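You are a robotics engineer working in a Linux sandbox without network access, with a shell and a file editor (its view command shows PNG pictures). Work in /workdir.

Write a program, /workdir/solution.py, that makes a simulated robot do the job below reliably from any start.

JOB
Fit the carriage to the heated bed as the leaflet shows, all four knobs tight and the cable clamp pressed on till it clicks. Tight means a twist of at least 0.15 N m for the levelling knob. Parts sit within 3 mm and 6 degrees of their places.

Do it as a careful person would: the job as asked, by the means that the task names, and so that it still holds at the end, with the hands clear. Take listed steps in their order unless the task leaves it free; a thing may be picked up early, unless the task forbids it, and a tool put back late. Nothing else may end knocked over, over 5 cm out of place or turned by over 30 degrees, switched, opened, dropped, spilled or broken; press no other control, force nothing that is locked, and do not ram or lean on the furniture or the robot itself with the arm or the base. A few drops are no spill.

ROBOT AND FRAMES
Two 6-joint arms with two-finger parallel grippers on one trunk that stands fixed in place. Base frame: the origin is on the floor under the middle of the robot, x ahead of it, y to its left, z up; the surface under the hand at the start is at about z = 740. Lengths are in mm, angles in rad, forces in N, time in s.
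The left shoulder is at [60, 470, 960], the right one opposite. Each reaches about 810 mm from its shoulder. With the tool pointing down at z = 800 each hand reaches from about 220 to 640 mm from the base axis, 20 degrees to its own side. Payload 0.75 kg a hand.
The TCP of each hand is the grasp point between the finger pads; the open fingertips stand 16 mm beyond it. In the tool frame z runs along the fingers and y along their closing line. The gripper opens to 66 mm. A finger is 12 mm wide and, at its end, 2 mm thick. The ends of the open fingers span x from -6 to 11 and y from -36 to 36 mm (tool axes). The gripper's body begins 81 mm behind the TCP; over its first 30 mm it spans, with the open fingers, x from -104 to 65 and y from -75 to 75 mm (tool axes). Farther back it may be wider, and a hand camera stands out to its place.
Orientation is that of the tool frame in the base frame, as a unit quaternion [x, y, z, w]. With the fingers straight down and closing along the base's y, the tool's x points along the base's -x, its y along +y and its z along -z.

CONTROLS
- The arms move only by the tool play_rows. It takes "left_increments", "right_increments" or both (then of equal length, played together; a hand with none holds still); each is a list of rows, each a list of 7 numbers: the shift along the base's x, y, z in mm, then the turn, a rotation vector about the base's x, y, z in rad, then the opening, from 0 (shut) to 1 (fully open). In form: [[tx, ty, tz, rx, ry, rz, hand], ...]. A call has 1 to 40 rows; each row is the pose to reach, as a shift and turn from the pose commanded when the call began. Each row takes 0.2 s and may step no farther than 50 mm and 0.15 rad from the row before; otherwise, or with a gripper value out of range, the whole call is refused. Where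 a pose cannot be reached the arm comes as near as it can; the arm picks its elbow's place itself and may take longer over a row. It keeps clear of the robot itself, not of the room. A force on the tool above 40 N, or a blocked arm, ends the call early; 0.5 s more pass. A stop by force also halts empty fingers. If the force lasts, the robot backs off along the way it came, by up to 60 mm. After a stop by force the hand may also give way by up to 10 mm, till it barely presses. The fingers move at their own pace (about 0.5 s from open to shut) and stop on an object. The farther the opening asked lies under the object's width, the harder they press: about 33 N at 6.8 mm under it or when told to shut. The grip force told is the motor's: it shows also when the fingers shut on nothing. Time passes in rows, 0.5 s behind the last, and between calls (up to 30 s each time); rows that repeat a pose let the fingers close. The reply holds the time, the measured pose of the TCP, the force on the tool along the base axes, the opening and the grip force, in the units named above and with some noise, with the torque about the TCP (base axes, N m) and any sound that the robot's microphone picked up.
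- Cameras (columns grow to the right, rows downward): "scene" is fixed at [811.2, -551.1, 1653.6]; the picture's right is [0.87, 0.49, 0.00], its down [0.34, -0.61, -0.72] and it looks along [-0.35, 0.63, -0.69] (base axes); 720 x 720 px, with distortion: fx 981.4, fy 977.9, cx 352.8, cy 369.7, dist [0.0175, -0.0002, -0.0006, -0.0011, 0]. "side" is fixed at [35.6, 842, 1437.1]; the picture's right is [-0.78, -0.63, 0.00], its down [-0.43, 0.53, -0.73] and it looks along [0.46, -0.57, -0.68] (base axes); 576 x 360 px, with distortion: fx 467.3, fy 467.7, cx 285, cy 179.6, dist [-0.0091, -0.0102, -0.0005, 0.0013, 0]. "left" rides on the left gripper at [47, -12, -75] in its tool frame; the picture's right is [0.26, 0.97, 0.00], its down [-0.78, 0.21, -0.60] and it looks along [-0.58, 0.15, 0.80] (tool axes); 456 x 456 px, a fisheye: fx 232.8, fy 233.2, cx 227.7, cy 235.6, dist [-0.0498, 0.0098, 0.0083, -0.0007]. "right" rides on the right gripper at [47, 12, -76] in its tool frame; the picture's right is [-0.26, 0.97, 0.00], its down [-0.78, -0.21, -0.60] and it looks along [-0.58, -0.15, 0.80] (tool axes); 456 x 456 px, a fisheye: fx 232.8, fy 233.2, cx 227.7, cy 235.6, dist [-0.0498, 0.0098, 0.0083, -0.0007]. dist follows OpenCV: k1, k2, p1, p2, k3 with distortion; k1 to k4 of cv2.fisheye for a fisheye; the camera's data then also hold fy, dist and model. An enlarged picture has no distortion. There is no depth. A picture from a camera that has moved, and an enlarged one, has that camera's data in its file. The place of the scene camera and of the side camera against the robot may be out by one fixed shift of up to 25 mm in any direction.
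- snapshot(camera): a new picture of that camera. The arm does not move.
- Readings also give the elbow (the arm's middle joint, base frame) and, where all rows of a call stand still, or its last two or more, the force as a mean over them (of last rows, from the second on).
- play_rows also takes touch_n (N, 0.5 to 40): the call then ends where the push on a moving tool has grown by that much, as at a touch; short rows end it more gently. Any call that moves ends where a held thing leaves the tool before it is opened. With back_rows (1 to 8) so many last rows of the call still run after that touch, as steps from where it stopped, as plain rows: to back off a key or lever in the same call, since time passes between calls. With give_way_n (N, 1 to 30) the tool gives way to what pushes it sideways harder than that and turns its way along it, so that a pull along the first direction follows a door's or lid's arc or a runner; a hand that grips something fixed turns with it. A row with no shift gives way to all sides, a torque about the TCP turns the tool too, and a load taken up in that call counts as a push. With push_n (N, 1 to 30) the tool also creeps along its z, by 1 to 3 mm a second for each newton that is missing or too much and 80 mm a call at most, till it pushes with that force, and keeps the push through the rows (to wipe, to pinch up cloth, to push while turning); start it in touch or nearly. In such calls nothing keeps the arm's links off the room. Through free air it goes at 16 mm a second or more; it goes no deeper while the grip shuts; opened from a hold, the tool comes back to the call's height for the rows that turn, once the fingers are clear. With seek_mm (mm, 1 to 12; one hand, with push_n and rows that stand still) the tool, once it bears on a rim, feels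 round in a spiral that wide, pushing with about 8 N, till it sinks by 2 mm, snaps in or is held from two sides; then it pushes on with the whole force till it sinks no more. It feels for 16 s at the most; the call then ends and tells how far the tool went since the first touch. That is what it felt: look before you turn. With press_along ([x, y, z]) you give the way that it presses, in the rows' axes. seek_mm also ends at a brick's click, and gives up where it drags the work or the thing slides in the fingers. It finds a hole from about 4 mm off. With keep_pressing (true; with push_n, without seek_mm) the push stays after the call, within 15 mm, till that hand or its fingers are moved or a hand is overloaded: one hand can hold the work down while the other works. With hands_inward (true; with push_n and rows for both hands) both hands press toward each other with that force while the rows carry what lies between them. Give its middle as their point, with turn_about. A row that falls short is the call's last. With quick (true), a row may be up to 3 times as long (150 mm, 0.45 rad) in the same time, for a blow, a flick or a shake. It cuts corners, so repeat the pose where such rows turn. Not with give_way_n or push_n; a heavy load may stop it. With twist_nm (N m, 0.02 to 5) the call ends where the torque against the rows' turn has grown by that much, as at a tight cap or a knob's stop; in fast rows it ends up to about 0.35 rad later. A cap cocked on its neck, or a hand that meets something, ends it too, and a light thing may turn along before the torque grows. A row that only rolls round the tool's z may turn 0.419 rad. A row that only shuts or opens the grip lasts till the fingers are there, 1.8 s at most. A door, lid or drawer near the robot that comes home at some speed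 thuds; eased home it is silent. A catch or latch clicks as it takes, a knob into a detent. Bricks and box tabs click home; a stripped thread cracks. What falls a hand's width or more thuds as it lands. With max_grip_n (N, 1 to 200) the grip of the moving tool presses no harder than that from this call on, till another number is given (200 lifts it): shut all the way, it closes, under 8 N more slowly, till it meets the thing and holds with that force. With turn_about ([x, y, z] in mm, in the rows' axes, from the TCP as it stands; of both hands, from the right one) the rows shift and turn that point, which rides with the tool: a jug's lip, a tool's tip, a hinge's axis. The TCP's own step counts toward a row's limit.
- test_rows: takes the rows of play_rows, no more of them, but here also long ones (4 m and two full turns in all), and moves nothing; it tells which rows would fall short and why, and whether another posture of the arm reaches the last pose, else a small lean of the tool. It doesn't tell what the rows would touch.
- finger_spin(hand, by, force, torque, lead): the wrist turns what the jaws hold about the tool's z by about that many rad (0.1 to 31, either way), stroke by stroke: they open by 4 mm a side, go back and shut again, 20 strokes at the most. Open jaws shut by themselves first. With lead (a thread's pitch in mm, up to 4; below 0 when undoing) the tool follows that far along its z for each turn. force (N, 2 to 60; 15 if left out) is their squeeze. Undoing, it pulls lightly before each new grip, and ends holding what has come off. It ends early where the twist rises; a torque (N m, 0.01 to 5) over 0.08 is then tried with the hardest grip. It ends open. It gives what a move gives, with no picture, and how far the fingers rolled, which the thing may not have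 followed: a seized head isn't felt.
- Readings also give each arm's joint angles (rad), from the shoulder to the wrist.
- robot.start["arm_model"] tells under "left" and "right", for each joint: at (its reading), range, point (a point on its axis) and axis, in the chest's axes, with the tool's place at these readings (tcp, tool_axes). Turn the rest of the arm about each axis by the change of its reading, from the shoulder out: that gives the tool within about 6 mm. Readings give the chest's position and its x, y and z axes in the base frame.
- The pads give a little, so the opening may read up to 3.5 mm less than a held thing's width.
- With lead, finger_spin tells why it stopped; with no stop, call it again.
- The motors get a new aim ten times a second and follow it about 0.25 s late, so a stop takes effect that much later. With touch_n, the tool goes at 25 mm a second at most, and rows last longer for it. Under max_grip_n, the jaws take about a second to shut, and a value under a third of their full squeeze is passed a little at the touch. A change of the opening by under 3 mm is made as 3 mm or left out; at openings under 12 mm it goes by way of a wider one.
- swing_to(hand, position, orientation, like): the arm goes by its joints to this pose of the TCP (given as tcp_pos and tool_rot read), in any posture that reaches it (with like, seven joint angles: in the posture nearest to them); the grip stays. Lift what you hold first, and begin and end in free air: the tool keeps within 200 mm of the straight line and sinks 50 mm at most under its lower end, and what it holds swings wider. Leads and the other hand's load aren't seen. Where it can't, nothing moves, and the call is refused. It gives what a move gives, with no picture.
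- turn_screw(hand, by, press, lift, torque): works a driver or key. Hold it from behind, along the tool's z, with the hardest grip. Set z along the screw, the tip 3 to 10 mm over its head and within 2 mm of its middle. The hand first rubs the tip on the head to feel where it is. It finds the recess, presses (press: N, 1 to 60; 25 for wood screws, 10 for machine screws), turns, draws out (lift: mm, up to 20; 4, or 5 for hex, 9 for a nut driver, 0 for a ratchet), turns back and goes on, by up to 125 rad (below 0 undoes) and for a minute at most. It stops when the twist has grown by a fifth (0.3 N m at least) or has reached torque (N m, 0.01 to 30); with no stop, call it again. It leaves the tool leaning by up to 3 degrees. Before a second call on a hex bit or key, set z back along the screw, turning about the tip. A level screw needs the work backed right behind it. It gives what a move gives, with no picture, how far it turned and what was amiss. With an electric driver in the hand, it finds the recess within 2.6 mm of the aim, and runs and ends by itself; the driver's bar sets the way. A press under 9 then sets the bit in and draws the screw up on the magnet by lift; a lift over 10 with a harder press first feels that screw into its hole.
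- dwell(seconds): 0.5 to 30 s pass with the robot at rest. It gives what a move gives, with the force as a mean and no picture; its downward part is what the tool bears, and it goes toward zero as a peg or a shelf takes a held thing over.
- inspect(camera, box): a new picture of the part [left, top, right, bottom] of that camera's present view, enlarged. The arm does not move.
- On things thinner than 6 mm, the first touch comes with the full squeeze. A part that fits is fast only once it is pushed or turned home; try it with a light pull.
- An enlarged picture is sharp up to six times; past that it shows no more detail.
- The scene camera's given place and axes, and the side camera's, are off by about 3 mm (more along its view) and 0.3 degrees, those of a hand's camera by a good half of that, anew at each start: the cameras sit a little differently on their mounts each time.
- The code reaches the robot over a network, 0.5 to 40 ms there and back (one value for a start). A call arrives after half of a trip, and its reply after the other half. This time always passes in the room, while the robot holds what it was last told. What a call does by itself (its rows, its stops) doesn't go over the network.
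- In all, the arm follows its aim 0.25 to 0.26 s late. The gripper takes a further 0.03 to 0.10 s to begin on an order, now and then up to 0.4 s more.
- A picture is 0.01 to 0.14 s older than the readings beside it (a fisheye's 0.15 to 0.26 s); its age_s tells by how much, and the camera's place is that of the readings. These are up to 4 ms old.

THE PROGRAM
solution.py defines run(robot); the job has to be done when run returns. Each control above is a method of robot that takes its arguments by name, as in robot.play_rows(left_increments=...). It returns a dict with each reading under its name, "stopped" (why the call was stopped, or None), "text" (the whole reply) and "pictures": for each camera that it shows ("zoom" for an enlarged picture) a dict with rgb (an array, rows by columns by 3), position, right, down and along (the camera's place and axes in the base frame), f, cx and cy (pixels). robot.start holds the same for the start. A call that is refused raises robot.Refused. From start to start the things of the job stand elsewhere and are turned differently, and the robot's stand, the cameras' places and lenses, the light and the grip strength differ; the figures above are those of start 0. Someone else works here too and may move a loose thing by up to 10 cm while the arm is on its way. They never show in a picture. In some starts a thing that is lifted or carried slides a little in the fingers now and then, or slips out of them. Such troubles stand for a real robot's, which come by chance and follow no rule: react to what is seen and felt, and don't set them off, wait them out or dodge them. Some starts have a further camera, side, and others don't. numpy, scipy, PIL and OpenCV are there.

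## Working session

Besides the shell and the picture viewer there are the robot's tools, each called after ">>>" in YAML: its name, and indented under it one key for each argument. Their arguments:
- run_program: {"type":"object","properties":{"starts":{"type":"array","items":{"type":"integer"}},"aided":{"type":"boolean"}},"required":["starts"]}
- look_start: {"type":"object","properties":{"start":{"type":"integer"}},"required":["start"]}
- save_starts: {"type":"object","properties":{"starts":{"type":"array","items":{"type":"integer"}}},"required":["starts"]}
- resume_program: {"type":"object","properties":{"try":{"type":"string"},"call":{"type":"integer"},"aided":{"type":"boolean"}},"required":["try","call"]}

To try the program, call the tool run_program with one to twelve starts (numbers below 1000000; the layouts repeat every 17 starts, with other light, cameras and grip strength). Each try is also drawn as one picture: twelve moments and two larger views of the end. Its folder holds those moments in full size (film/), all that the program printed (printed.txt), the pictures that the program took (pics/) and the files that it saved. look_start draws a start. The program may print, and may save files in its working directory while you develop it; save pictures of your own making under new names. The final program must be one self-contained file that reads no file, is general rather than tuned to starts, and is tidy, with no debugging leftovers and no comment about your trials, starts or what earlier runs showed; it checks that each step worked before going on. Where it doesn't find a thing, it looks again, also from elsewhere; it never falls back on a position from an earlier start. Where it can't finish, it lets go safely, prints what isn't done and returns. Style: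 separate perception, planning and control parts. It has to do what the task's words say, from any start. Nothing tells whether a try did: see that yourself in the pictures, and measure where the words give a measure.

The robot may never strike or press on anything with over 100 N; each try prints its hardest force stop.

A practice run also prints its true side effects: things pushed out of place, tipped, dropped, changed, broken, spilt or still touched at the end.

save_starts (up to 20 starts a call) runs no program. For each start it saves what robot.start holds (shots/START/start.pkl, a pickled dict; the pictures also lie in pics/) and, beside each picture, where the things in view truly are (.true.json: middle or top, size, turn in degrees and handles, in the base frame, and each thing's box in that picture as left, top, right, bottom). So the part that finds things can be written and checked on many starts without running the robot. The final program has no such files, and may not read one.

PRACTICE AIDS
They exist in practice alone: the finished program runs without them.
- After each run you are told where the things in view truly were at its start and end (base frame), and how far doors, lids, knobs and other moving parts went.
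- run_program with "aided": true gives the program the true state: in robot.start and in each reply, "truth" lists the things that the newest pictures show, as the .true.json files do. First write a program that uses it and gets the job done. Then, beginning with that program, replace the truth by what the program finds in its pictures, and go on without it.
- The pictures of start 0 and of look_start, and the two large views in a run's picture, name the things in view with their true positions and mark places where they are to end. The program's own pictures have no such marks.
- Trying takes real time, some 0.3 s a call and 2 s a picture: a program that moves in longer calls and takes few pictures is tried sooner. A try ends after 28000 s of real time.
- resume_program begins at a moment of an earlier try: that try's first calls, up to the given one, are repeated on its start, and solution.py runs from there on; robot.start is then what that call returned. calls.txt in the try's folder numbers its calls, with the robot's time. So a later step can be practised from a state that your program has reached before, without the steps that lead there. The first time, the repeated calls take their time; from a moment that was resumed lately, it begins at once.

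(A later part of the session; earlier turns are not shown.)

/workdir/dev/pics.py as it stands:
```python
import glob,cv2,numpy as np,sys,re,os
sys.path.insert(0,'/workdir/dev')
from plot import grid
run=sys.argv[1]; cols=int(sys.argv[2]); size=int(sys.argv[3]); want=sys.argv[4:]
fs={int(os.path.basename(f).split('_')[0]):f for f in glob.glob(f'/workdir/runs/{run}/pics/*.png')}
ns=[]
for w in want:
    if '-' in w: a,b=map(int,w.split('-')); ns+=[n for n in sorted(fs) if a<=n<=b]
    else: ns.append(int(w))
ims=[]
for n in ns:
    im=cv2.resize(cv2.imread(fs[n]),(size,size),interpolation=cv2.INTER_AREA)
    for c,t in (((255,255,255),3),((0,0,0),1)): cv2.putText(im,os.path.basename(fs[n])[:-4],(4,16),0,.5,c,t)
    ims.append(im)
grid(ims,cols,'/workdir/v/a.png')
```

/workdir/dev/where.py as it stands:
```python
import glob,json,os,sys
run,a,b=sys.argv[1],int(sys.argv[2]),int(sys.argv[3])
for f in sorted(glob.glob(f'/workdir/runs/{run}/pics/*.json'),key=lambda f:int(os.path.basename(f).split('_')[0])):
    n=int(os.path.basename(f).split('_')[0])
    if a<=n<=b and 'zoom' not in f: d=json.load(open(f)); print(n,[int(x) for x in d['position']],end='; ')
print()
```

>>> run_program:
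  starts: [132,143,144,145,146,147,148,149,150,151,152,153]

```text
start 132: the program ran to its end; ended at 1429 s after 1132 calls; force stops 0; side effects: none; picture: runs/052_start132/film.png
truly, at the start (base frame, mm): heated bed middle [492.0, 277.0, 758.0], turned -87.0 degrees; bed carriage middle [481.0, 513.0, 752.0], turned -109.0 degrees; silicone spacer middle [388.0, 155.0, 749.0], turned -122.0 degrees; silicone spacer middle [319.0, 51.0, 749.0], turned -96.0 degrees; silicone spacer middle [303.0, 128.0, 749.0], turned -55.0 degrees; silicone spacer middle [424.0, -56.0, 749.0], turned -112.0 degrees; cable clamp middle [501.0, 51.0, 747.0], turned -60.0 degrees; levelling knob middle [339.0, 174.0, 747.0], turned -89.0 degrees; levelling knob middle [426.0, 79.0, 747.0], turned -119.0 degrees; levelling knob middle [523.0, 119.0, 747.0], turned -84.0 degrees; levelling knob middle [586.0, 89.0, 747.0], turned -63.0 degrees; terminal block middle [370.0, -280.0, 750.0], turned -90.0 degrees; plug-in relay middle [370.0, -335.0, 751.0], turned -90.0 degrees
truly, at the end (base frame, mm): heated bed middle [486.0, 279.0, 758.0], turned -89.0 degrees; bed carriage middle [472.0, 279.0, 773.0], turned -89.0 degrees; silicone spacer middle [545.0, 208.0, 752.0], turned -158.0 degrees; silicone spacer middle [544.0, 351.0, 752.0], turned 158.0 degrees; silicone spacer middle [400.0, 349.0, 752.0], turned 99.0 degrees; silicone spacer middle [402.0, 205.0, 752.0], turned 158.0 degrees; cable clamp middle [551.0, 280.0, 750.0], turned -89.0 degrees; levelling knob middle [399.0, 349.0, 772.0], turned 19.0 degrees; levelling knob middle [402.0, 205.0, 772.0], turned 94.0 degrees; levelling knob middle [546.0, 208.0, 772.0], turned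 27.0 degrees; levelling knob middle [543.0, 352.0, 772.0], turned -9.0 degrees; plug-in relay middle [370.0, -390.0, 751.0], turned -90.0 degrees; plug-in relay middle [370.0, -335.0, 751.0], turned -90.0 degrees; terminal block middle [370.0, -280.0, 750.0], turned -90.0 degrees; main board middle [490.0, -370.0, 752.0], turned -90.0 degrees; controller casing middle [490.0, -530.0, 769.0], turned -90.0 degrees
knob: the fingers did not take it
The carriage is fitted.

start 143: the program ran to its end; ended at 1595 s after 1285 calls; force stops 0; side effects: none; picture: runs/052_start143/film.png
truly, at the start (base frame, mm): heated bed middle [422.0, 272.0, 758.0], turned -86.0 degrees; bed carriage middle [390.0, 538.0, 752.0], turned -114.0 degrees; silicone spacer middle [386.0, 110.0, 749.0], turned -86.0 degrees; silicone spacer middle [340.0, 91.0, 749.0], turned -78.0 degrees; silicone spacer middle [445.0, -37.0, 749.0], turned -69.0 degrees; silicone spacer middle [307.0, -59.0, 749.0], turned -102.0 degrees; cable clamp middle [542.0, -39.0, 747.0], turned -60.0 degrees; levelling knob middle [434.0, 122.0, 747.0], turned -78.0 degrees; levelling knob middle [434.0, 44.0, 747.0], turned -78.0 degrees; levelling knob middle [551.0, 103.0, 747.0], turned -79.0 degrees; levelling knob middle [494.0, 28.0, 747.0], turned -87.0 degrees; terminal block middle [370.0, -280.0, 750.0], turned -90.0 degrees; plug-in relay middle [370.0, -335.0, 751.0], turned -90.0 degrees; plug-in relay middle [370.0, -390.0, 751.0], turned -90.0 degrees; main board middle [490.0, -370.0, 752.0], turned -90.0 degrees; leaflet middle [732.0, 183.0, 873.0], turned -80.0 degrees
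truly, at the end (base frame, mm): heated bed middle [413.0, 280.0, 758.0], turned -87.0 degrees; bed carriage middle [400.0, 279.0, 773.0], turned -87.0 degrees; silicone spacer middle [476.0, 211.0, 752.0], turned -129.0 degrees; silicone spacer middle [325.0, 348.0, 752.0], turned 100.0 degrees; silicone spacer middle [469.0, 355.0, 752.0], turned 24.0 degrees; silicone spacer middle [332.0, 204.0, 752.0], turned 115.0 degrees; cable clamp middle [478.0, 283.0, 750.0], turned -87.0 degrees; levelling knob middle [476.0, 211.0, 772.0], turned 41.0 degrees; levelling knob middle [325.0, 348.0, 772.0], turned 58.0 degrees; levelling knob middle [469.0, 355.0, 772.0], turned -20.0 degrees; levelling knob middle [332.0, 204.0, 772.0], turned 144.0 degrees; plug-in relay middle [370.0, -390.0, 751.0], turned -90.0 degrees; plug-in relay middle [370.0, -335.0, 751.0], turned -90.0 degrees; terminal block middle [370.0, -280.0, 750.0], turned -90.0 degrees; main board middle [490.0, -370.0, 752.0], turned -90.0 degrees; controller casing middle [490.0, -530.0, 769.0], turned -90.0 degrees
The carriage is fitted.

start 144: the program ran to its end; ended at 1413 s after 1130 calls; force stops 0; side effects: none; picture: runs/052_start144/film.png
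truly, at the start (base frame, mm): heated bed middle [480.0, 286.0, 758.0], turned -109.0 degrees; bed carriage middle [480.0, 548.0, 752.0], turned -125.0 degrees; silicone spacer middle [310.0, 183.0, 749.0], turned -118.0 degrees; silicone spacer middle [492.0, 103.0, 749.0], turned -87.0 degrees; silicone spacer middle [308.0, 38.0, 749.0], turned -109.0 degrees; silicone spacer middle [345.0, 37.0, 749.0], turned -99.0 degrees; cable clamp middle [523.0, -73.0, 747.0], turned -63.0 degrees; levelling knob middle [424.0, 106.0, 747.0], turned -84.0 degrees; levelling knob middle [450.0, 43.0, 747.0], turned -99.0 degrees; levelling knob middle [585.0, 121.0, 747.0], turned -66.0 degrees; levelling knob middle [525.0, 24.0, 747.0], turned -92.0 degrees; terminal block middle [370.0, -280.0, 750.0], turned -90.0 degrees; plug-in relay middle [370.0, -335.0, 751.0], turned -90.0 degrees; plug-in relay middle [370.0, -390.0, 751.0], turned -90.0 degrees; main board middle [490.0, -370.0, 752.0], turned -90.0 degrees
truly, at the end (base frame, mm): heated bed middle [472.0, 289.0, 758.0], turned -112.0 degrees; bed carriage middle [460.0, 294.0, 773.0], turned -112.0 degrees; silicone spacer middle [421.0, 388.0, 752.0], turned 50.0 degrees; silicone spacer middle [499.0, 200.0, 752.0], turned -134.0 degrees; silicone spacer middle [366.0, 254.0, 752.0], turned 59.0 degrees; silicone spacer middle [554.0, 332.0, 752.0], turned 137.0 degrees; cable clamp middle [532.0, 264.0, 750.0], turned -112.0 degrees; levelling knob middle [420.0, 388.0, 772.0], turned 46.0 degrees; levelling knob middle [554.0, 333.0, 772.0], turned 74.0 degrees; levelling knob middle [499.0, 200.0, 772.0], turned -131.0 degrees; levelling knob middle [366.0, 255.0, 772.0], turned 125.0 degrees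; plug-in relay middle [370.0, -390.0, 751.0], turned -90.0 degrees; plug-in relay middle [370.0, -335.0, 751.0], turned -90.0 degrees; terminal block middle [370.0, -280.0, 750.0], turned -90.0 degrees; main board middle [490.0, -370.0, 752.0], turned -90.0 degrees; controller casing middle [490.0, -530.0, 769.0], turned -90.0 degrees
The carriage is fitted.

start 145: the program ran to its end; ended at 1321 s after 1043 calls; force stops 0; side effects: none; picture: runs/052_start145/film.png
truly, at the start (base frame, mm): heated bed middle [421.0, 270.0, 758.0], turned -96.0 degrees; bed carriage middle [425.0, 541.0, 752.0], turned -73.0 degrees; silicone spacer middle [314.0, 137.0, 749.0], turned -69.0 degrees; silicone spacer middle [314.0, 91.0, 749.0], turned -64.0 degrees; silicone spacer middle [421.0, -15.0, 749.0], turned -75.0 degrees; silicone spacer middle [383.0, 67.0, 749.0], turned -61.0 degrees; cable clamp middle [514.0, 29.0, 747.0], turned -110.0 degrees; levelling knob middle [424.0, 116.0, 747.0], turned -76.0 degrees; levelling knob middle [437.0, 59.0, 747.0], turned -89.0 degrees; levelling knob middle [500.0, 119.0, 747.0], turned -94.0 degrees; levelling knob middle [562.0, 115.0, 747.0], turned -110.0 degrees; leaflet middle [759.0, 292.0, 873.0], turned -77.0 degrees; terminal block middle [370.0, -280.0, 750.0], turned -90.0 degrees
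truly, at the end (base frame, mm): heated bed middle [413.0, 278.0, 758.0], turned -98.0 degrees; bed carriage middle [400.0, 279.0, 773.0], turned -98.0 degrees; silicone spacer middle [339.0, 361.0, 752.0], turned 105.0 degrees; silicone spacer middle [482.0, 340.0, 752.0], turned -167.0 degrees; silicone spacer middle [319.0, 219.0, 752.0], turned 164.0 degrees; silicone spacer middle [461.0, 198.0, 752.0], turned -106.0 degrees; cable clamp middle [477.0, 269.0, 750.0], turned -98.0 degrees; levelling knob middle [339.0, 361.0, 772.0], turned 52.0 degrees; levelling knob middle [319.0, 218.0, 772.0], turned 52.0 degrees; levelling knob middle [461.0, 198.0, 772.0], turned -163.0 degrees; levelling knob middle [481.0, 341.0, 772.0], turned -48.0 degrees; plug-in relay middle [370.0, -390.0, 751.0], turned -90.0 degrees; plug-in relay middle [370.0, -335.0, 751.0], turned -90.0 degrees; terminal block middle [370.0, -280.0, 750.0], turned -90.0 degrees; main board middle [490.0, -370.0, 752.0], turned -90.0 degrees; controller casing middle [490.0, -530.0, 769.0], turned -90.0 degrees
The carriage is fitted.

start 146: the program ran to its end; ended at 1506 s after 1233 calls; force stops 0; side effects: none; picture: runs/052_start146/film.png
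truly, at the start (base frame, mm): heated bed middle [413.0, 277.0, 758.0], turned -88.0 degrees; bed carriage middle [376.0, 536.0, 752.0], turned -95.0 degrees; silicone spacer middle [339.0, 129.0, 749.0], turned -60.0 degrees; silicone spacer middle [309.0, 39.0, 749.0], turned -115.0 degrees; silicone spacer middle [395.0, 2.0, 749.0], turned -74.0 degrees; silicone spacer middle [369.0, 91.0, 749.0], turned -108.0 degrees; cable clamp middle [515.0, -19.0, 747.0], turned -106.0 degrees; levelling knob middle [432.0, 105.0, 747.0], turned -93.0 degrees; levelling knob middle [452.0, 36.0, 747.0], turned -81.0 degrees; levelling knob middle [590.0, 237.0, 747.0], turned -71.0 degrees; levelling knob middle [604.0, 72.0, 747.0], turned -54.0 degrees; terminal block middle [370.0, -280.0, 750.0], turned -90.0 degrees; plug-in relay middle [370.0, -335.0, 751.0], turned -90.0 degrees
truly, at the end (base frame, mm): heated bed middle [402.0, 283.0, 758.0], turned -91.0 degrees; bed carriage middle [388.0, 283.0, 773.0], turned -91.0 degrees; silicone spacer middle [460.0, 211.0, 752.0], turned -22.0 degrees; silicone spacer middle [462.0, 355.0, 752.0], turned 157.0 degrees; silicone spacer middle [316.0, 212.0, 752.0], turned 112.0 degrees; silicone spacer middle [318.0, 356.0, 752.0], turned 50.0 degrees; cable clamp middle [467.0, 283.0, 750.0], turned -90.0 degrees; levelling knob middle [460.0, 211.0, 772.0], turned 20.0 degrees; levelling knob middle [461.0, 355.0, 772.0], turned 112.0 degrees; levelling knob middle [317.0, 356.0, 772.0], turned 54.0 degrees; levelling knob middle [316.0, 212.0, 772.0], turned 179.0 degrees; plug-in relay middle [370.0, -390.0, 751.0], turned -90.0 degrees; plug-in relay middle [370.0, -335.0, 751.0], turned -90.0 degrees; terminal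 block middle [370.0, -280.0, 750.0], turned -90.0 degrees; main board middle [490.0, -370.0, 752.0], turned -90.0 degrees; controller casing middle [490.0, -530.0, 769.0], turned -90.0 degrees
spacer: the fingers did not take it
The carriage is fitted.

start 147: the program ran to its end; ended at 1447 s after 1136 calls; force stops 0; side effects: none; picture: runs/052_start147/film.png
truly, at the start (base frame, mm): heated bed middle [416.0, 296.0, 758.0], turned -101.0 degrees; bed carriage middle [398.0, 541.0, 752.0], turned -102.0 degrees; silicone spacer middle [497.0, 68.0, 749.0], turned -92.0 degrees; silicone spacer middle [352.0, 57.0, 749.0], turned -83.0 degrees; silicone spacer middle [418.0, 7.0, 749.0], turned -113.0 degrees; silicone spacer middle [291.0, -67.0, 749.0], turned -77.0 degrees; cable clamp middle [593.0, -49.0, 747.0], turned -125.0 degrees; levelling knob middle [433.0, 110.0, 747.0], turned -76.0 degrees; levelling knob middle [421.0, 53.0, 747.0], turned -88.0 degrees; levelling knob middle [628.0, 143.0, 747.0], turned -74.0 degrees; levelling knob middle [552.0, 118.0, 747.0], turned -86.0 degrees; terminal block middle [370.0, -280.0, 750.0], turned -90.0 degrees; plug-in relay middle [370.0, -335.0, 751.0], turned -90.0 degrees
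truly, at the end (base frame, mm): heated bed middle [407.0, 301.0, 758.0], turned -102.0 degrees; bed carriage middle [394.0, 304.0, 773.0], turned -103.0 degrees; silicone spacer middle [449.0, 218.0, 752.0], turned -141.0 degrees; silicone spacer middle [339.0, 390.0, 752.0], turned 99.0 degrees; silicone spacer middle [480.0, 358.0, 752.0], turned 8.0 degrees; silicone spacer middle [308.0, 249.0, 752.0], turned 143.0 degrees; cable clamp middle [470.0, 287.0, 750.0], turned -103.0 degrees; levelling knob middle [449.0, 218.0, 772.0], turned -107.0 degrees; levelling knob middle [308.0, 249.0, 772.0], turned 44.0 degrees; levelling knob middle [480.0, 358.0, 772.0], turned -38.0 degrees; levelling knob middle [339.0, 389.0, 772.0], turned 12.0 degrees; plug-in relay middle [370.0, -390.0, 751.0], turned -90.0 degrees; plug-in relay middle [370.0, -335.0, 751.0], turned -90.0 degrees; terminal block middle [370.0, -280.0, 750.0], turned -90.0 degrees; main board middle [490.0, -370.0, 752.0], turned -90.0 degrees; controller casing middle [490.0, -530.0, 769.0], turned -90.0 degrees
The carriage is fitted.

start 148: the program ran to its end; ended at 1361 s after 1078 calls; force stops 0; side effects: none; picture: runs/052_start148/film.png
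truly, at the start (base frame, mm): heated bed middle [426.0, 304.0, 758.0], turned -87.0 degrees; bed carriage middle [436.0, 539.0, 752.0], turned -99.0 degrees; silicone spacer middle [369.0, 101.0, 749.0], turned -67.0 degrees; silicone spacer middle [364.0, 40.0, 749.0], turned -88.0 degrees; silicone spacer middle [301.0, -17.0, 749.0], turned -66.0 degrees; silicone spacer middle [374.0, -74.0, 749.0], turned -73.0 degrees; cable clamp middle [409.0, -21.0, 747.0], turned -83.0 degrees; levelling knob middle [415.0, 105.0, 747.0], turned -91.0 degrees; levelling knob middle [314.0, 156.0, 747.0], turned -103.0 degrees; levelling knob middle [525.0, 139.0, 747.0], turned -60.0 degrees; levelling knob middle [477.0, 67.0, 747.0], turned -84.0 degrees; terminal block middle [370.0, -280.0, 750.0], turned -90.0 degrees; leaflet middle [714.0, 203.0, 873.0], turned -81.0 degrees; plug-in relay middle [370.0, -335.0, 751.0], turned -90.0 degrees
truly, at the end (base frame, mm): heated bed middle [425.0, 310.0, 758.0], turned -88.0 degrees; bed carriage middle [411.0, 310.0, 773.0], turned -88.0 degrees; silicone spacer middle [487.0, 240.0, 752.0], turned -110.0 degrees; silicone spacer middle [338.0, 379.0, 752.0], turned 81.0 degrees; silicone spacer middle [482.0, 384.0, 752.0], turned -155.0 degrees; silicone spacer middle [342.0, 235.0, 752.0], turned -158.0 degrees; cable clamp middle [490.0, 312.0, 750.0], turned -88.0 degrees; levelling knob middle [482.0, 384.0, 772.0], turned 115.0 degrees; levelling knob middle [338.0, 379.0, 772.0], turned 32.0 degrees; levelling knob middle [486.0, 240.0, 772.0], turned 39.0 degrees; levelling knob middle [342.0, 235.0, 772.0], turned 53.0 degrees; plug-in relay middle [370.0, -390.0, 751.0], turned -90.0 degrees; plug-in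 relay middle [370.0, -335.0, 751.0], turned -90.0 degrees; terminal block middle [370.0, -280.0, 750.0], turned -90.0 degrees; main board middle [490.0, -370.0, 752.0], turned -90.0 degrees; controller casing middle [490.0, -530.0, 769.0], turned -90.0 degrees
The carriage is fitted.

start 149: the program ran to its end; ended at 1369 s after 1061 calls; force stops 0; side effects: none; picture: runs/052_start149/film.png
truly, at the start (base frame, mm): heated bed middle [492.0, 277.0, 758.0], turned -87.0 degrees; bed carriage middle [481.0, 513.0, 752.0], turned -109.0 degrees; silicone spacer middle [388.0, 155.0, 749.0], turned -122.0 degrees; silicone spacer middle [319.0, 51.0, 749.0], turned -96.0 degrees; silicone spacer middle [303.0, 128.0, 749.0], turned -55.0 degrees; silicone spacer middle [424.0, -56.0, 749.0], turned -112.0 degrees; cable clamp middle [501.0, 51.0, 747.0], turned -60.0 degrees; levelling knob middle [339.0, 174.0, 747.0], turned -89.0 degrees; levelling knob middle [426.0, 79.0, 747.0], turned -119.0 degrees; levelling knob middle [523.0, 119.0, 747.0], turned -84.0 degrees; levelling knob middle [586.0, 89.0, 747.0], turned -63.0 degrees; terminal block middle [370.0, -280.0, 750.0], turned -90.0 degrees; plug-in relay middle [370.0, -335.0, 751.0], turned -90.0 degrees; plug-in relay middle [370.0, -390.0, 751.0], turned -90.0 degrees
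truly, at the end (base frame, mm): heated bed middle [487.0, 278.0, 758.0], turned -89.0 degrees; bed carriage middle [473.0, 278.0, 773.0], turned -89.0 degrees; silicone spacer middle [401.0, 348.0, 752.0], turned 62.0 degrees; silicone spacer middle [545.0, 350.0, 752.0], turned 158.0 degrees; silicone spacer middle [547.0, 206.0, 752.0], turned -99.0 degrees; silicone spacer middle [404.0, 204.0, 752.0], turned 158.0 degrees; cable clamp middle [552.0, 279.0, 750.0], turned -89.0 degrees; levelling knob middle [401.0, 348.0, 772.0], turned 32.0 degrees; levelling knob middle [403.0, 204.0, 772.0], turned 17.0 degrees; levelling knob middle [547.0, 207.0, 772.0], turned 23.0 degrees; levelling knob middle [545.0, 351.0, 772.0], turned -14.0 degrees; plug-in relay middle [370.0, -390.0, 751.0], turned -90.0 degrees; plug-in relay middle [370.0, -335.0, 751.0], turned -90.0 degrees; terminal block middle [370.0, -280.0, 750.0], turned -90.0 degrees; main board middle [490.0, -370.0, 752.0], turned -90.0 degrees; controller casing middle [490.0, -530.0, 769.0], turned -90.0 degrees
The carriage is fitted.

start 150: the program ran to its end; ended at 1446 s after 1121 calls; force stops 0; side effects: none; picture: runs/052_start150/film.png
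truly, at the start (base frame, mm): heated bed middle [488.0, 266.0, 758.0], turned -91.0 degrees; bed carriage middle [434.0, 550.0, 752.0], turned -108.0 degrees; silicone spacer middle [287.0, 135.0, 749.0], turned -95.0 degrees; silicone spacer middle [393.0, 145.0, 749.0], turned -102.0 degrees; silicone spacer middle [366.0, 1.0, 749.0], turned -59.0 degrees; silicone spacer middle [307.0, 86.0, 749.0], turned -109.0 degrees; cable clamp middle [530.0, -53.0, 747.0], turned -113.0 degrees; levelling knob middle [345.0, 156.0, 747.0], turned -77.0 degrees; levelling knob middle [419.0, 15.0, 747.0], turned -90.0 degrees; levelling knob middle [426.0, 94.0, 747.0], turned -105.0 degrees; levelling knob middle [533.0, 9.0, 747.0], turned -102.0 degrees; leaflet middle [749.0, 371.0, 873.0], turned -77.0 degrees; terminal block middle [370.0, -280.0, 750.0], turned -90.0 degrees; plug-in relay middle [370.0, -335.0, 751.0], turned -90.0 degrees
truly, at the end (base frame, mm): heated bed middle [484.0, 265.0, 758.0], turned -95.0 degrees; bed carriage middle [471.0, 266.0, 773.0], turned -95.0 degrees; silicone spacer middle [406.0, 344.0, 752.0], turned 86.0 degrees; silicone spacer middle [537.0, 189.0, 752.0], turned -160.0 degrees; silicone spacer middle [394.0, 200.0, 752.0], turned 108.0 degrees; silicone spacer middle [549.0, 332.0, 752.0], turned 153.0 degrees; cable clamp middle [549.0, 260.0, 750.0], turned -95.0 degrees; levelling knob middle [405.0, 344.0, 772.0], turned 66.0 degrees; levelling knob middle [393.0, 201.0, 772.0], turned 75.0 degrees; levelling knob middle [537.0, 189.0, 772.0], turned 4.0 degrees; levelling knob middle [549.0, 332.0, 772.0], turned -72.0 degrees; plug-in relay middle [370.0, -390.0, 751.0], turned -90.0 degrees; plug-in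 relay middle [370.0, -335.0, 751.0], turned -90.0 degrees; terminal block middle [370.0, -280.0, 750.0], turned -90.0 degrees; main board middle [490.0, -370.0, 752.0], turned -90.0 degrees; controller casing middle [490.0, -530.0, 769.0], turned -90.0 degrees
The carriage is fitted.

start 151: the program ran to its end; ended at 1415 s after 1105 calls; force stops 0; side effects: none; picture: runs/052_start151/film.png
truly, at the start (base frame, mm): heated bed middle [413.0, 300.0, 758.0], turned -79.0 degrees; bed carriage middle [461.0, 560.0, 752.0], turned -108.0 degrees; silicone spacer middle [306.0, 114.0, 749.0], turned -102.0 degrees; silicone spacer middle [372.0, 70.0, 749.0], turned -86.0 degrees; silicone spacer middle [300.0, 33.0, 749.0], turned -85.0 degrees; silicone spacer middle [434.0, -12.0, 749.0], turned -97.0 degrees; cable clamp middle [534.0, -30.0, 747.0], turned -112.0 degrees; levelling knob middle [434.0, 120.0, 747.0], turned -78.0 degrees; levelling knob middle [428.0, 46.0, 747.0], turned -98.0 degrees; levelling knob middle [573.0, 188.0, 747.0], turned -89.0 degrees; levelling knob middle [507.0, 53.0, 747.0], turned -117.0 degrees; terminal block middle [370.0, -280.0, 750.0], turned -90.0 degrees; leaflet middle [785.0, 226.0, 873.0], turned -79.0 degrees; plug-in relay middle [370.0, -335.0, 751.0], turned -90.0 degrees
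truly, at the end (base frame, mm): heated bed middle [400.0, 304.0, 758.0], turned -83.0 degrees; bed carriage middle [388.0, 302.0, 773.0], turned -83.0 degrees; silicone spacer middle [307.0, 364.0, 752.0], turned 60.0 degrees; silicone spacer middle [467.0, 240.0, 752.0], turned -122.0 degrees; silicone spacer middle [449.0, 382.0, 752.0], turned -169.0 degrees; silicone spacer middle [325.0, 221.0, 752.0], turned 165.0 degrees; cable clamp middle [464.0, 312.0, 750.0], turned -82.0 degrees; levelling knob middle [306.0, 364.0, 772.0], turned 80.0 degrees; levelling knob middle [325.0, 221.0, 772.0], turned 47.0 degrees; levelling knob middle [468.0, 240.0, 772.0], turned -90.0 degrees; levelling knob middle [449.0, 383.0, 772.0], turned -19.0 degrees; plug-in relay middle [370.0, -390.0, 751.0], turned -90.0 degrees; plug-in relay middle [370.0, -335.0, 751.0], turned -90.0 degrees; terminal block middle [370.0, -280.0, 750.0], turned -90.0 degrees; main board middle [490.0, -370.0, 752.0], turned -90.0 degrees; controller casing middle [490.0, -530.0, 769.0], turned -90.0 degrees
The carriage is fitted.

start 152: the program ran to its end; ended at 320 s after 162 calls; force stops 0; side effects: none; picture: runs/052_start152/film.png
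truly, at the start (base frame, mm): heated bed middle [472.0, 296.0, 758.0], turned -98.0 degrees; bed carriage middle [481.0, 538.0, 752.0], turned -83.0 degrees; silicone spacer middle [314.0, 170.0, 749.0], turned -112.0 degrees; silicone spacer middle [354.0, 66.0, 749.0], turned -120.0 degrees; silicone spacer middle [440.0, -43.0, 749.0], turned -109.0 degrees; silicone spacer middle [300.0, -11.0, 749.0], turned -120.0 degrees; cable clamp middle [478.0, 55.0, 747.0], turned -87.0 degrees; levelling knob middle [421.0, 110.0, 747.0], turned -86.0 degrees; levelling knob middle [410.0, 23.0, 747.0], turned -109.0 degrees; levelling knob middle [541.0, 113.0, 747.0], turned -98.0 degrees; levelling knob middle [604.0, 112.0, 747.0], turned -102.0 degrees; terminal block middle [370.0, -280.0, 750.0], turned -90.0 degrees; plug-in relay middle [370.0, -335.0, 751.0], turned -90.0 degrees; leaflet middle [796.0, 363.0, 873.0], turned -82.0 degrees; plug-in relay middle [370.0, -390.0, 751.0], turned -90.0 degrees; main board middle [490.0, -370.0, 752.0], turned -90.0 degrees
truly, at the end (base frame, mm): heated bed middle [472.0, 296.0, 758.0], turned -98.0 degrees; bed carriage middle [481.0, 538.0, 752.0], turned -83.0 degrees; silicone spacer middle [314.0, 170.0, 749.0], turned -112.0 degrees; silicone spacer middle [354.0, 66.0, 749.0], turned -120.0 degrees; silicone spacer middle [440.0, -43.0, 749.0], turned -109.0 degrees; silicone spacer middle [300.0, -11.0, 749.0], turned -120.0 degrees; cable clamp middle [560.0, 3.0, 747.0], turned -80.0 degrees; levelling knob middle [421.0, 110.0, 747.0], turned -86.0 degrees; levelling knob middle [410.0, 23.0, 747.0], turned -109.0 degrees; levelling knob middle [541.0, 113.0, 747.0], turned -98.0 degrees; levelling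 knob middle [604.0, 112.0, 747.0], turned -102.0 degrees; plug-in relay middle [370.0, -390.0, 751.0], turned -90.0 degrees; plug-in relay middle [370.0, -335.0, 751.0], turned -90.0 degrees; terminal block middle [370.0, -280.0, 750.0], turned -90.0 degrees; main board middle [490.0, -370.0, 752.0], turned -90.0 degrees; controller casing middle [490.0, -530.0, 769.0], turned -90.0 degrees
cable clamp: neither hand gets at it
cable clamp: neither hand gets at it
cable clamp: neither hand gets at it
cable clamp: neither hand gets at it
cable clamp: neither hand gets at it
cable clamp: neither hand gets at it
Stopped: the cable clamp could not be fitted
Not done: cable clamp not fitted, spacer not fitted, spacer not fitted, spacer not fitted, spacer not fitted, carriage not fitted, knob not fitted, knob not fitted, knob not fitted, knob not fitted

start 153: the program ran to its end; ended at 1680 s after 1379 calls; force stops 0; side effects: none; picture: runs/052_start153/film.png
truly, at the start (base frame, mm): heated bed middle [503.0, 302.0, 758.0], turned -94.0 degrees; bed carriage middle [386.0, 532.0, 752.0], turned -99.0 degrees; silicone spacer middle [313.0, 166.0, 749.0], turned -112.0 degrees; silicone spacer middle [434.0, -3.0, 749.0], turned -124.0 degrees; silicone spacer middle [320.0, 82.0, 749.0], turned -88.0 degrees; silicone spacer middle [449.0, -89.0, 749.0], turned -85.0 degrees; cable clamp middle [488.0, -34.0, 747.0], turned -107.0 degrees; levelling knob middle [412.0, 145.0, 747.0], turned -99.0 degrees; levelling knob middle [445.0, 56.0, 747.0], turned -111.0 degrees; levelling knob middle [580.0, 148.0, 747.0], turned -74.0 degrees; levelling knob middle [564.0, 17.0, 747.0], turned -63.0 degrees; terminal block middle [370.0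, -280.0, 750.0], turned -90.0 degrees; plug-in relay middle [370.0, -335.0, 751.0], turned -90.0 degrees; leaflet middle [739.0, 163.0, 873.0], turned -93.0 degrees
truly, at the end (base frame, mm): heated bed middle [500.0, 306.0, 758.0], turned -94.0 degrees; bed carriage middle [488.0, 307.0, 773.0], turned -94.0 degrees; silicone spacer middle [554.0, 229.0, 752.0], turned -162.0 degrees; silicone spacer middle [565.0, 373.0, 752.0], turned -5.0 degrees; silicone spacer middle [421.0, 384.0, 752.0], turned 113.0 degrees; silicone spacer middle [411.0, 240.0, 752.0], turned 152.0 degrees; cable clamp middle [565.0, 301.0, 750.0], turned -94.0 degrees; levelling knob middle [421.0, 384.0, 772.0], turned 57.0 degrees; levelling knob middle [565.0, 373.0, 772.0], turned 66.0 degrees; levelling knob middle [554.0, 230.0, 772.0], turned -143.0 degrees; levelling knob middle [410.0, 240.0, 772.0], turned 164.0 degrees; plug-in relay middle [370.0, -390.0, 751.0], turned -90.0 degrees; plug-in relay middle [370.0, -335.0, 751.0], turned -90.0 degrees; terminal block middle [370.0, -280.0, 750.0], turned -90.0 degrees; main board middle [490.0, -370.0, 752.0], turned -90.0 degrees; controller casing middle [490.0, -530.0, 769.0], turned -90.0 degrees
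spacer: the fingers did not take it
The carriage is fitted.
```

```bash
cd /workdir && md5sum solution.py && ls runs/052_start152/pics | grep png | sort -n | tr '\n' ' '; echo; python3 dev/where.py 052_start152 0 400; python3 dev/pics.py 052_start152 5 380 55-125; cat dev/hooks.py dev/opt.py
```

```text
ccdeac7135fbce53ae12634adaadfa93  solution.py
000_left.png 000_right.png 000_scene.png 000_side.png 007_left.png 008_left.png 013_left.png 017_left.png 021_left.png 025_left.png 029_left.png 033_left.png 037_left.png 038_zoom.png 042_left.png 046_left.png 050_left.png 056_left.png 060_left.png 061_zoom.png 062_zoom.png 063_zoom.png 064_zoom.png 065_zoom.png 066_zoom.png 067_zoom.png 068_zoom.png 069_zoom.png 070_zoom.png 074_left.png 075_zoom.png 076_zoom.png 080_left.png 084_left.png 085_zoom.png 090_left.png 095_left.png 099_left.png 102_left.png 103_zoom.png 107_left.png 110_left.png 114_left.png 117_left.png 121_left.png 124_left.png 128_left.png 131_left.png 135_left.png 138_left.png 142_left.png 145_left.png 148_left.png 152_left.png 155_left.png 158_left.png 162_left.png 165_left.png 168_left.png 172_left.png 175_left.png 178_left.png 182_left.png 185_left.png 188_left.png 192_left.png 
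0 [388, 388, 1094]; 0 [299, -755, 1494]; 0 [171, 991, 1325]; 0 [305, -27, 1077]; 7 [382, 277, 1045]; 8 [382, 277, 1045]; 13 [503, 232, 921]; 17 [401, 236, 944]; 21 [343, 371, 922]; 25 [481, 372, 921]; 29 [481, 269, 945]; 33 [356, 326, 919]; 37 [283, 370, 920]; 42 [469, 233, 919]; 46 [389, 269, 941]; 50 [541, 164, 917]; 56 [319, 473, 1026]; 60 [369, 164, 986]; 74 [276, 58, 1025]; 80 [298, 80, 976]; 84 [426, 76, 973]; 90 [452, 356, 992]; 95 [431, 42, 886]; 99 [319, 474, 1025]; 102 [368, 165, 988]; 107 [276, 58, 1025]; 110 [378, 275, 1044]; 114 [319, 474, 1026]; 117 [368, 164, 987]; 121 [276, 58, 1025]; 124 [493, 287, 898]; 128 [377, 274, 1045]; 131 [319, 473, 1026]; 135 [368, 164, 986]; 138 [276, 58, 1025]; 142 [493, 287, 898]; 145 [378, 276, 1044]; 148 [319, 473, 1026]; 152 [369, 163, 986]; 155 [276, 58, 1024]; 158 [492, 288, 898]; 162 [377, 276, 1044]; 165 [318, 473, 1026]; 168 [369, 164, 987]; 172 [276, 58, 1026]; 175 [491, 288, 898]; 178 [378, 276, 1044]; 182 [319, 473, 1025]; 185 [368, 164, 986]; 188 [276, 58, 1026]; 192 [492, 287, 898]; 


# ---------------- development hooks ----------------
import pickle, time, traceback, sys, os, functools
np.set_printoptions(precision=2,suppress=True,linewidth=220)
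RESUME=None; STOP_AFTER=None; MAX_TROUBLE=None; MAX_CLOCK=None; TROUBLES=[0]; D6=np.array([1,1,1,57.3,57.3,57.3])
KINDS={k.name:k for k in (CLAMP,SPACER,KNOB,CARRIAGE)}
Kind.__reduce__=lambda s:(_kind,(s.name,))
def _kind(n): return KINDS[n]
class Rec:
    def __init__(s,robot):
        s.robot=robot; s.Refused=robot.Refused; s.log=[]; s.n=-1; s.start=robot.start; s.truth=None; s.clock=0; s.shots=[]
        if RESUME: s.n=RESUME[1]-1; s.start=_unpack(pickle.load(open('/workdir/runs/%s/start.pkl'%RESUME[0],'rb')))
        pickle.dump(_pack(s.start),open('start.pkl','wb')); s.keep('start',{},robot.start)
    def keep(s,n,k,r):
        s.n+=1; s.log.append((s.n,n,k,_pack(r))); s.clock=r.get('clock',s.clock)
        if r.get('truth'): s.truth=r['truth']
        if r.get('stopped') or r.get('heard'): say('  !',n,{a:b for a,b in k.items() if 'incr' not in a},r.get('stopped'),r.get('heard'))
    def __getattr__(s,n):
        def f(**k):
            try: r=getattr(s.robot,n)(**k)
            except s.Refused as e: say('  REFUSED',n,e); raise
            s.keep(n,k,r)
            if MAX_CLOCK and s.clock>MAX_CLOCK: raise Enough
            return r
        return f
def _pack(r): r=dict(r); r['pictures']={c:dict(p,rgb=cv2.imencode('.png',p['rgb'])[1].tobytes()) for c,p in r.get('pictures',{}).items()}; return r
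def _unpack(r): r=dict(r); r['pictures']={c:dict(p,rgb=cv2.imdecode(np.frombuffer(p['rgb'],np.uint8),1)) for c,p in r.get('pictures',{}).items()}; return r
REC=None; TRACE_=[]; DEPTH=[0]
def say(*a):
    line=' '.join(str(x) for x in a); TRACE_.append('[%d %.0f]%s%s'%(REC.n if REC else 0,REC.clock if REC else 0,' '*DEPTH[0],' '.join(line.split())))
def wrap(owner,name,before=None,after=None):
    old=getattr(owner,name) if isinstance(owner,type) else owner[name]
    static=isinstance(owner,type) and isinstance(owner.__dict__[name],staticmethod)
    def new(*a,**k):
        if before: before(*a,**k)
        n=REC.n; DEPTH[0]+=1
        try: r=old(*a,**k)
        except Trouble as t:
            if not hasattr(t,'told'): t.told=1; say('TROUBLE in',name,t); TROUBLES[0]+=1
            if MAX_TROUBLE is not None and TROUBLES[0]>MAX_TROUBLE: raise Enough
            raise
        finally: DEPTH[0]-=1
        if after: after(r,REC.n-n,*a,**k)
        return r
    if isinstance(owner,type): setattr(owner,name,staticmethod(new) if static else new)
    else: owner[name]=new
_view0=Arm._view
def _view(s,p,f):
    v=_view0(s,p,f); v.call=REC.n; return v
Arm._view=_view
def shot(tag,views,fit,**k): REC.shots.append(dict(k,tag=tag,views=[(v.call,v.pose,v.blockers) for v in views],fit=tuple(fit) if fit else None,n=REC.n))
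def fs(f): return '%.2f/%d'%(f.share,f.count)
def truth(name,near):
    c=[t for t in REC.truth or [] if name in t['name']]
    t=min(c,key=lambda t:length(np.array(t['centre'])-near),default=None)
    return t and 'T(%d,%d,%d y%d t%d)'%(*t['centre'],t['yaw'],t['tilt']) or ''
G=globals()
def _standing(r,n,view,kind,guess,doubt): shot('standing',[view],r,kind=kind.name,guess=guess); say('standing',kind.name,fs(r),r.pose[:3,3],difference(r.pose,guess)[:3],truth(kind.name,r.pose[:3,3]))
def _held(r,n,view,kind,guess): shot('held',[view],r,kind=kind.name,guess=guess); say('held',fs(r),difference(r.pose,guess)*D6,truth(kind.name,r.pose[:3,3]) if kind is CARRIAGE else '')
wrap(G,'fit_standing',after=_standing); wrap(G,'fit_held',after=_held)
LAST={}
wrap(G,'fit_bed',after=lambda r,n,view,*a:LAST.update(bed=([view],r)))
def _bed(r,n,job,view,held=()): shot('bed',*LAST['bed']); say('bed',r,fs(LAST['bed'][1]),difference(LAST['bed'][1].pose,LAST['was'])*D6)
wrap(Job,'refit_bed',lambda job,*a:LAST.update(was=job.bench.bed),_bed)
wrap(Calibration,'adjust',after=lambda r,n,c,s,*a:say('sight',fs(LAST['bed'][1]),'dist %d'%length(s[-1].placed[:3,3]),'%.1f'%r[1][-1],*(['misfit',r[1].round(1),'err',(c.errors*([1e3]*6+[1]*3+[1e3]*3)).round(1)] if len(s)<=LAST.get('ns',0) else []),LAST.update(ns=len(s) if len(s)>LAST.get('ns',0) else 0) or ''))
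wrap(Job,'notice',after=lambda r,n,job,arm,view:shot('notice',[view],None,bed=job.bench.bed,leaflet=job.bench.leaflet))
wrap(Job,'survey',lambda j:say('survey'),lambda r,n,j:say('known',' '.join('%s(%d,%d)'%(p.kind.name[-5:],*p.place[:2]) for p in j.bench.loose),'leaflet',bool(j.bench.leaflet) and min(np.arange(500,900),key=lambda x:abs(gap(np.array([[x,200,741.]]),j.bench.leaflet)+.1-.5))))
wrap(Arm,'settle',after=lambda r,n,a,t,*b,**k:say('settle',n,difference(a.tool,t)[:3]))
def _way(name):
    old=getattr(Arm,name)
    def f(s,x):
        old(s,x)
        if 'entry' in LAST: LAST['way'].append(np.r_[difference(LAST['entry'],s.held.pose)*D6,s.bearing_down])
    setattr(Arm,name,f)
_way('nudge'); _way('swing')
def _lower(name,r,n,a,entry,*b,**k):
    W=np.array(LAST['way']).reshape(-1,7); del LAST['entry']; REC.shots.append(dict(tag='way',way=W,n=REC.n,name=name))
    i=np.nonzero(W[:,2]>0)[0][:1]; X=W[i[0]-1]+(W[i[0]]-W[i[0]-1])*W[i[0]-1,2]/(W[i[0]-1,2]-W[i[0],2]) if len(i) and i[0] and name=='thread' else None
    say(name,n,'end',W[-1] if len(W) else '',*(['at entry',X[[0,1,5,6]]] if X is not None else []))
for _n in ('lower','thread'): wrap(Arm,_n,lambda a,e,*b,**k:LAST.update(entry=e,way=[]),functools.partial(_lower,_n))
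wrap(Arm,'roll',after=lambda r,n,a,to,*b,**k:k and say('roll',r,b,'%.2f'%a.joints[5],'w',a.width,'T',a.reply[a.side+'_ft_torque'][2],'lag %.1f'%(a.lag[5]*1e3)))
def _wind(r,n,a,*b): say('wind',n,'%.2f'%r,'j5 %.2f'%a.joints[5],[l[3]['left_ft_torque'][2] for l in REC.log[-n:]])
wrap(Arm,'wind',after=_wind)
wrap(Arm,'press',after=lambda r,n,a,f:say('press',f,a.tool[:3,3],a.reply['left_ft_force']))
wrap(Job,'close_on',after=lambda r,n,a,g,*b,**k:say('gripped',a.side,a.width,'tilt %.2f open %d yaw %.2f'%(g.tilt,g.opening,hand_yaw(g.tool))))
for _n in ('pick','put_down','bring_near','land','calibrate','withdraw','release','see_seated','tighten','click','fetch'):
    wrap(Job,_n,functools.partial(lambda n,j,*a:say(n,*[x.side if isinstance(x,Arm) else x.place if isinstance(x,Part) else '' for x in a]),_n))
STATES={}
class Enough(Exception): pass
def _insist(job,step,again):
    STATES[REC.n]=pickle.dumps(dict(bench=dict(job.bench.__dict__,fitted=[STEPS.index(s) for s in job.bench.fitted],loose=[(p.kind.name,p.pose) for p in job.bench.loose]),fastened=[STEPS.index(s) for s in job.fastened],
        arms=[dict(errors=a.calibration.errors,base=a.calibration.base,aim=a.aim,opening=a.opening,calibrated=a.calibrated,heard=a.heard) for a in (job.left,job.right)]))
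    say('=====','again' if again else '',STEPS.index(step),step.kind.name,truth('heated bed',0))
    if STOP_AFTER is not None and STEPS.index(step)>STOP_AFTER: raise Enough
wrap(Job,'carry_out',_insist)
def restore(job,at=None):
    S=pickle.loads(pickle.load(open('/workdir/runs/%s/states.pkl'%RESUME[0],'rb'))[at or RESUME[1]]); b=job.bench; b.__dict__.update(S['bench'])
    b.fitted=[STEPS[i] for i in b.fitted]; b.loose=[Part(KINDS[k],P) for k,P in b.loose]; job.fastened=[STEPS[i] for i in S['fastened']]
    r=REC.robot.start if 'left_tcp_pos' in REC.robot.start else REC.dwell(seconds=.5)
    for a,s in zip((job.left,job.right),S['arms']): a.calibration.errors=s.pop('errors'); a.calibration.base=s.pop('base',np.eye(4)); a._read(r); a.__dict__.update(s)
_run=run; _jobrun=Job.run
def resumed(job):
    restore(job); todo=[s for s in STEPS if s not in job.bench.fitted or (s.kind in (CLAMP,KNOB) and s not in job.fastened)]
    for step in todo: job.insist(step)
def run(robot):
    global REC
    t0=time.time(); REC=Rec(robot)
    if RESUME and Job.run is _jobrun: Job.run=resumed
    try: _run(REC)
    except Enough: pass
    except Exception: traceback.print_exc(file=sys.stdout); say(traceback.format_exc())
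    finally:
        pickle.dump((REC.log,REC.shots),open('log.pkl','wb')); pickle.dump(STATES,open('states.pkl','wb')); open('trace.txt','w').write('\n'.join(TRACE_)+'\n')
        print('calls',REC.n,'real %.0f s'%(time.time()-t0))
MAX_TROUBLE=8; MAX_CLOCK=1500; STOP_AFTER=4
```

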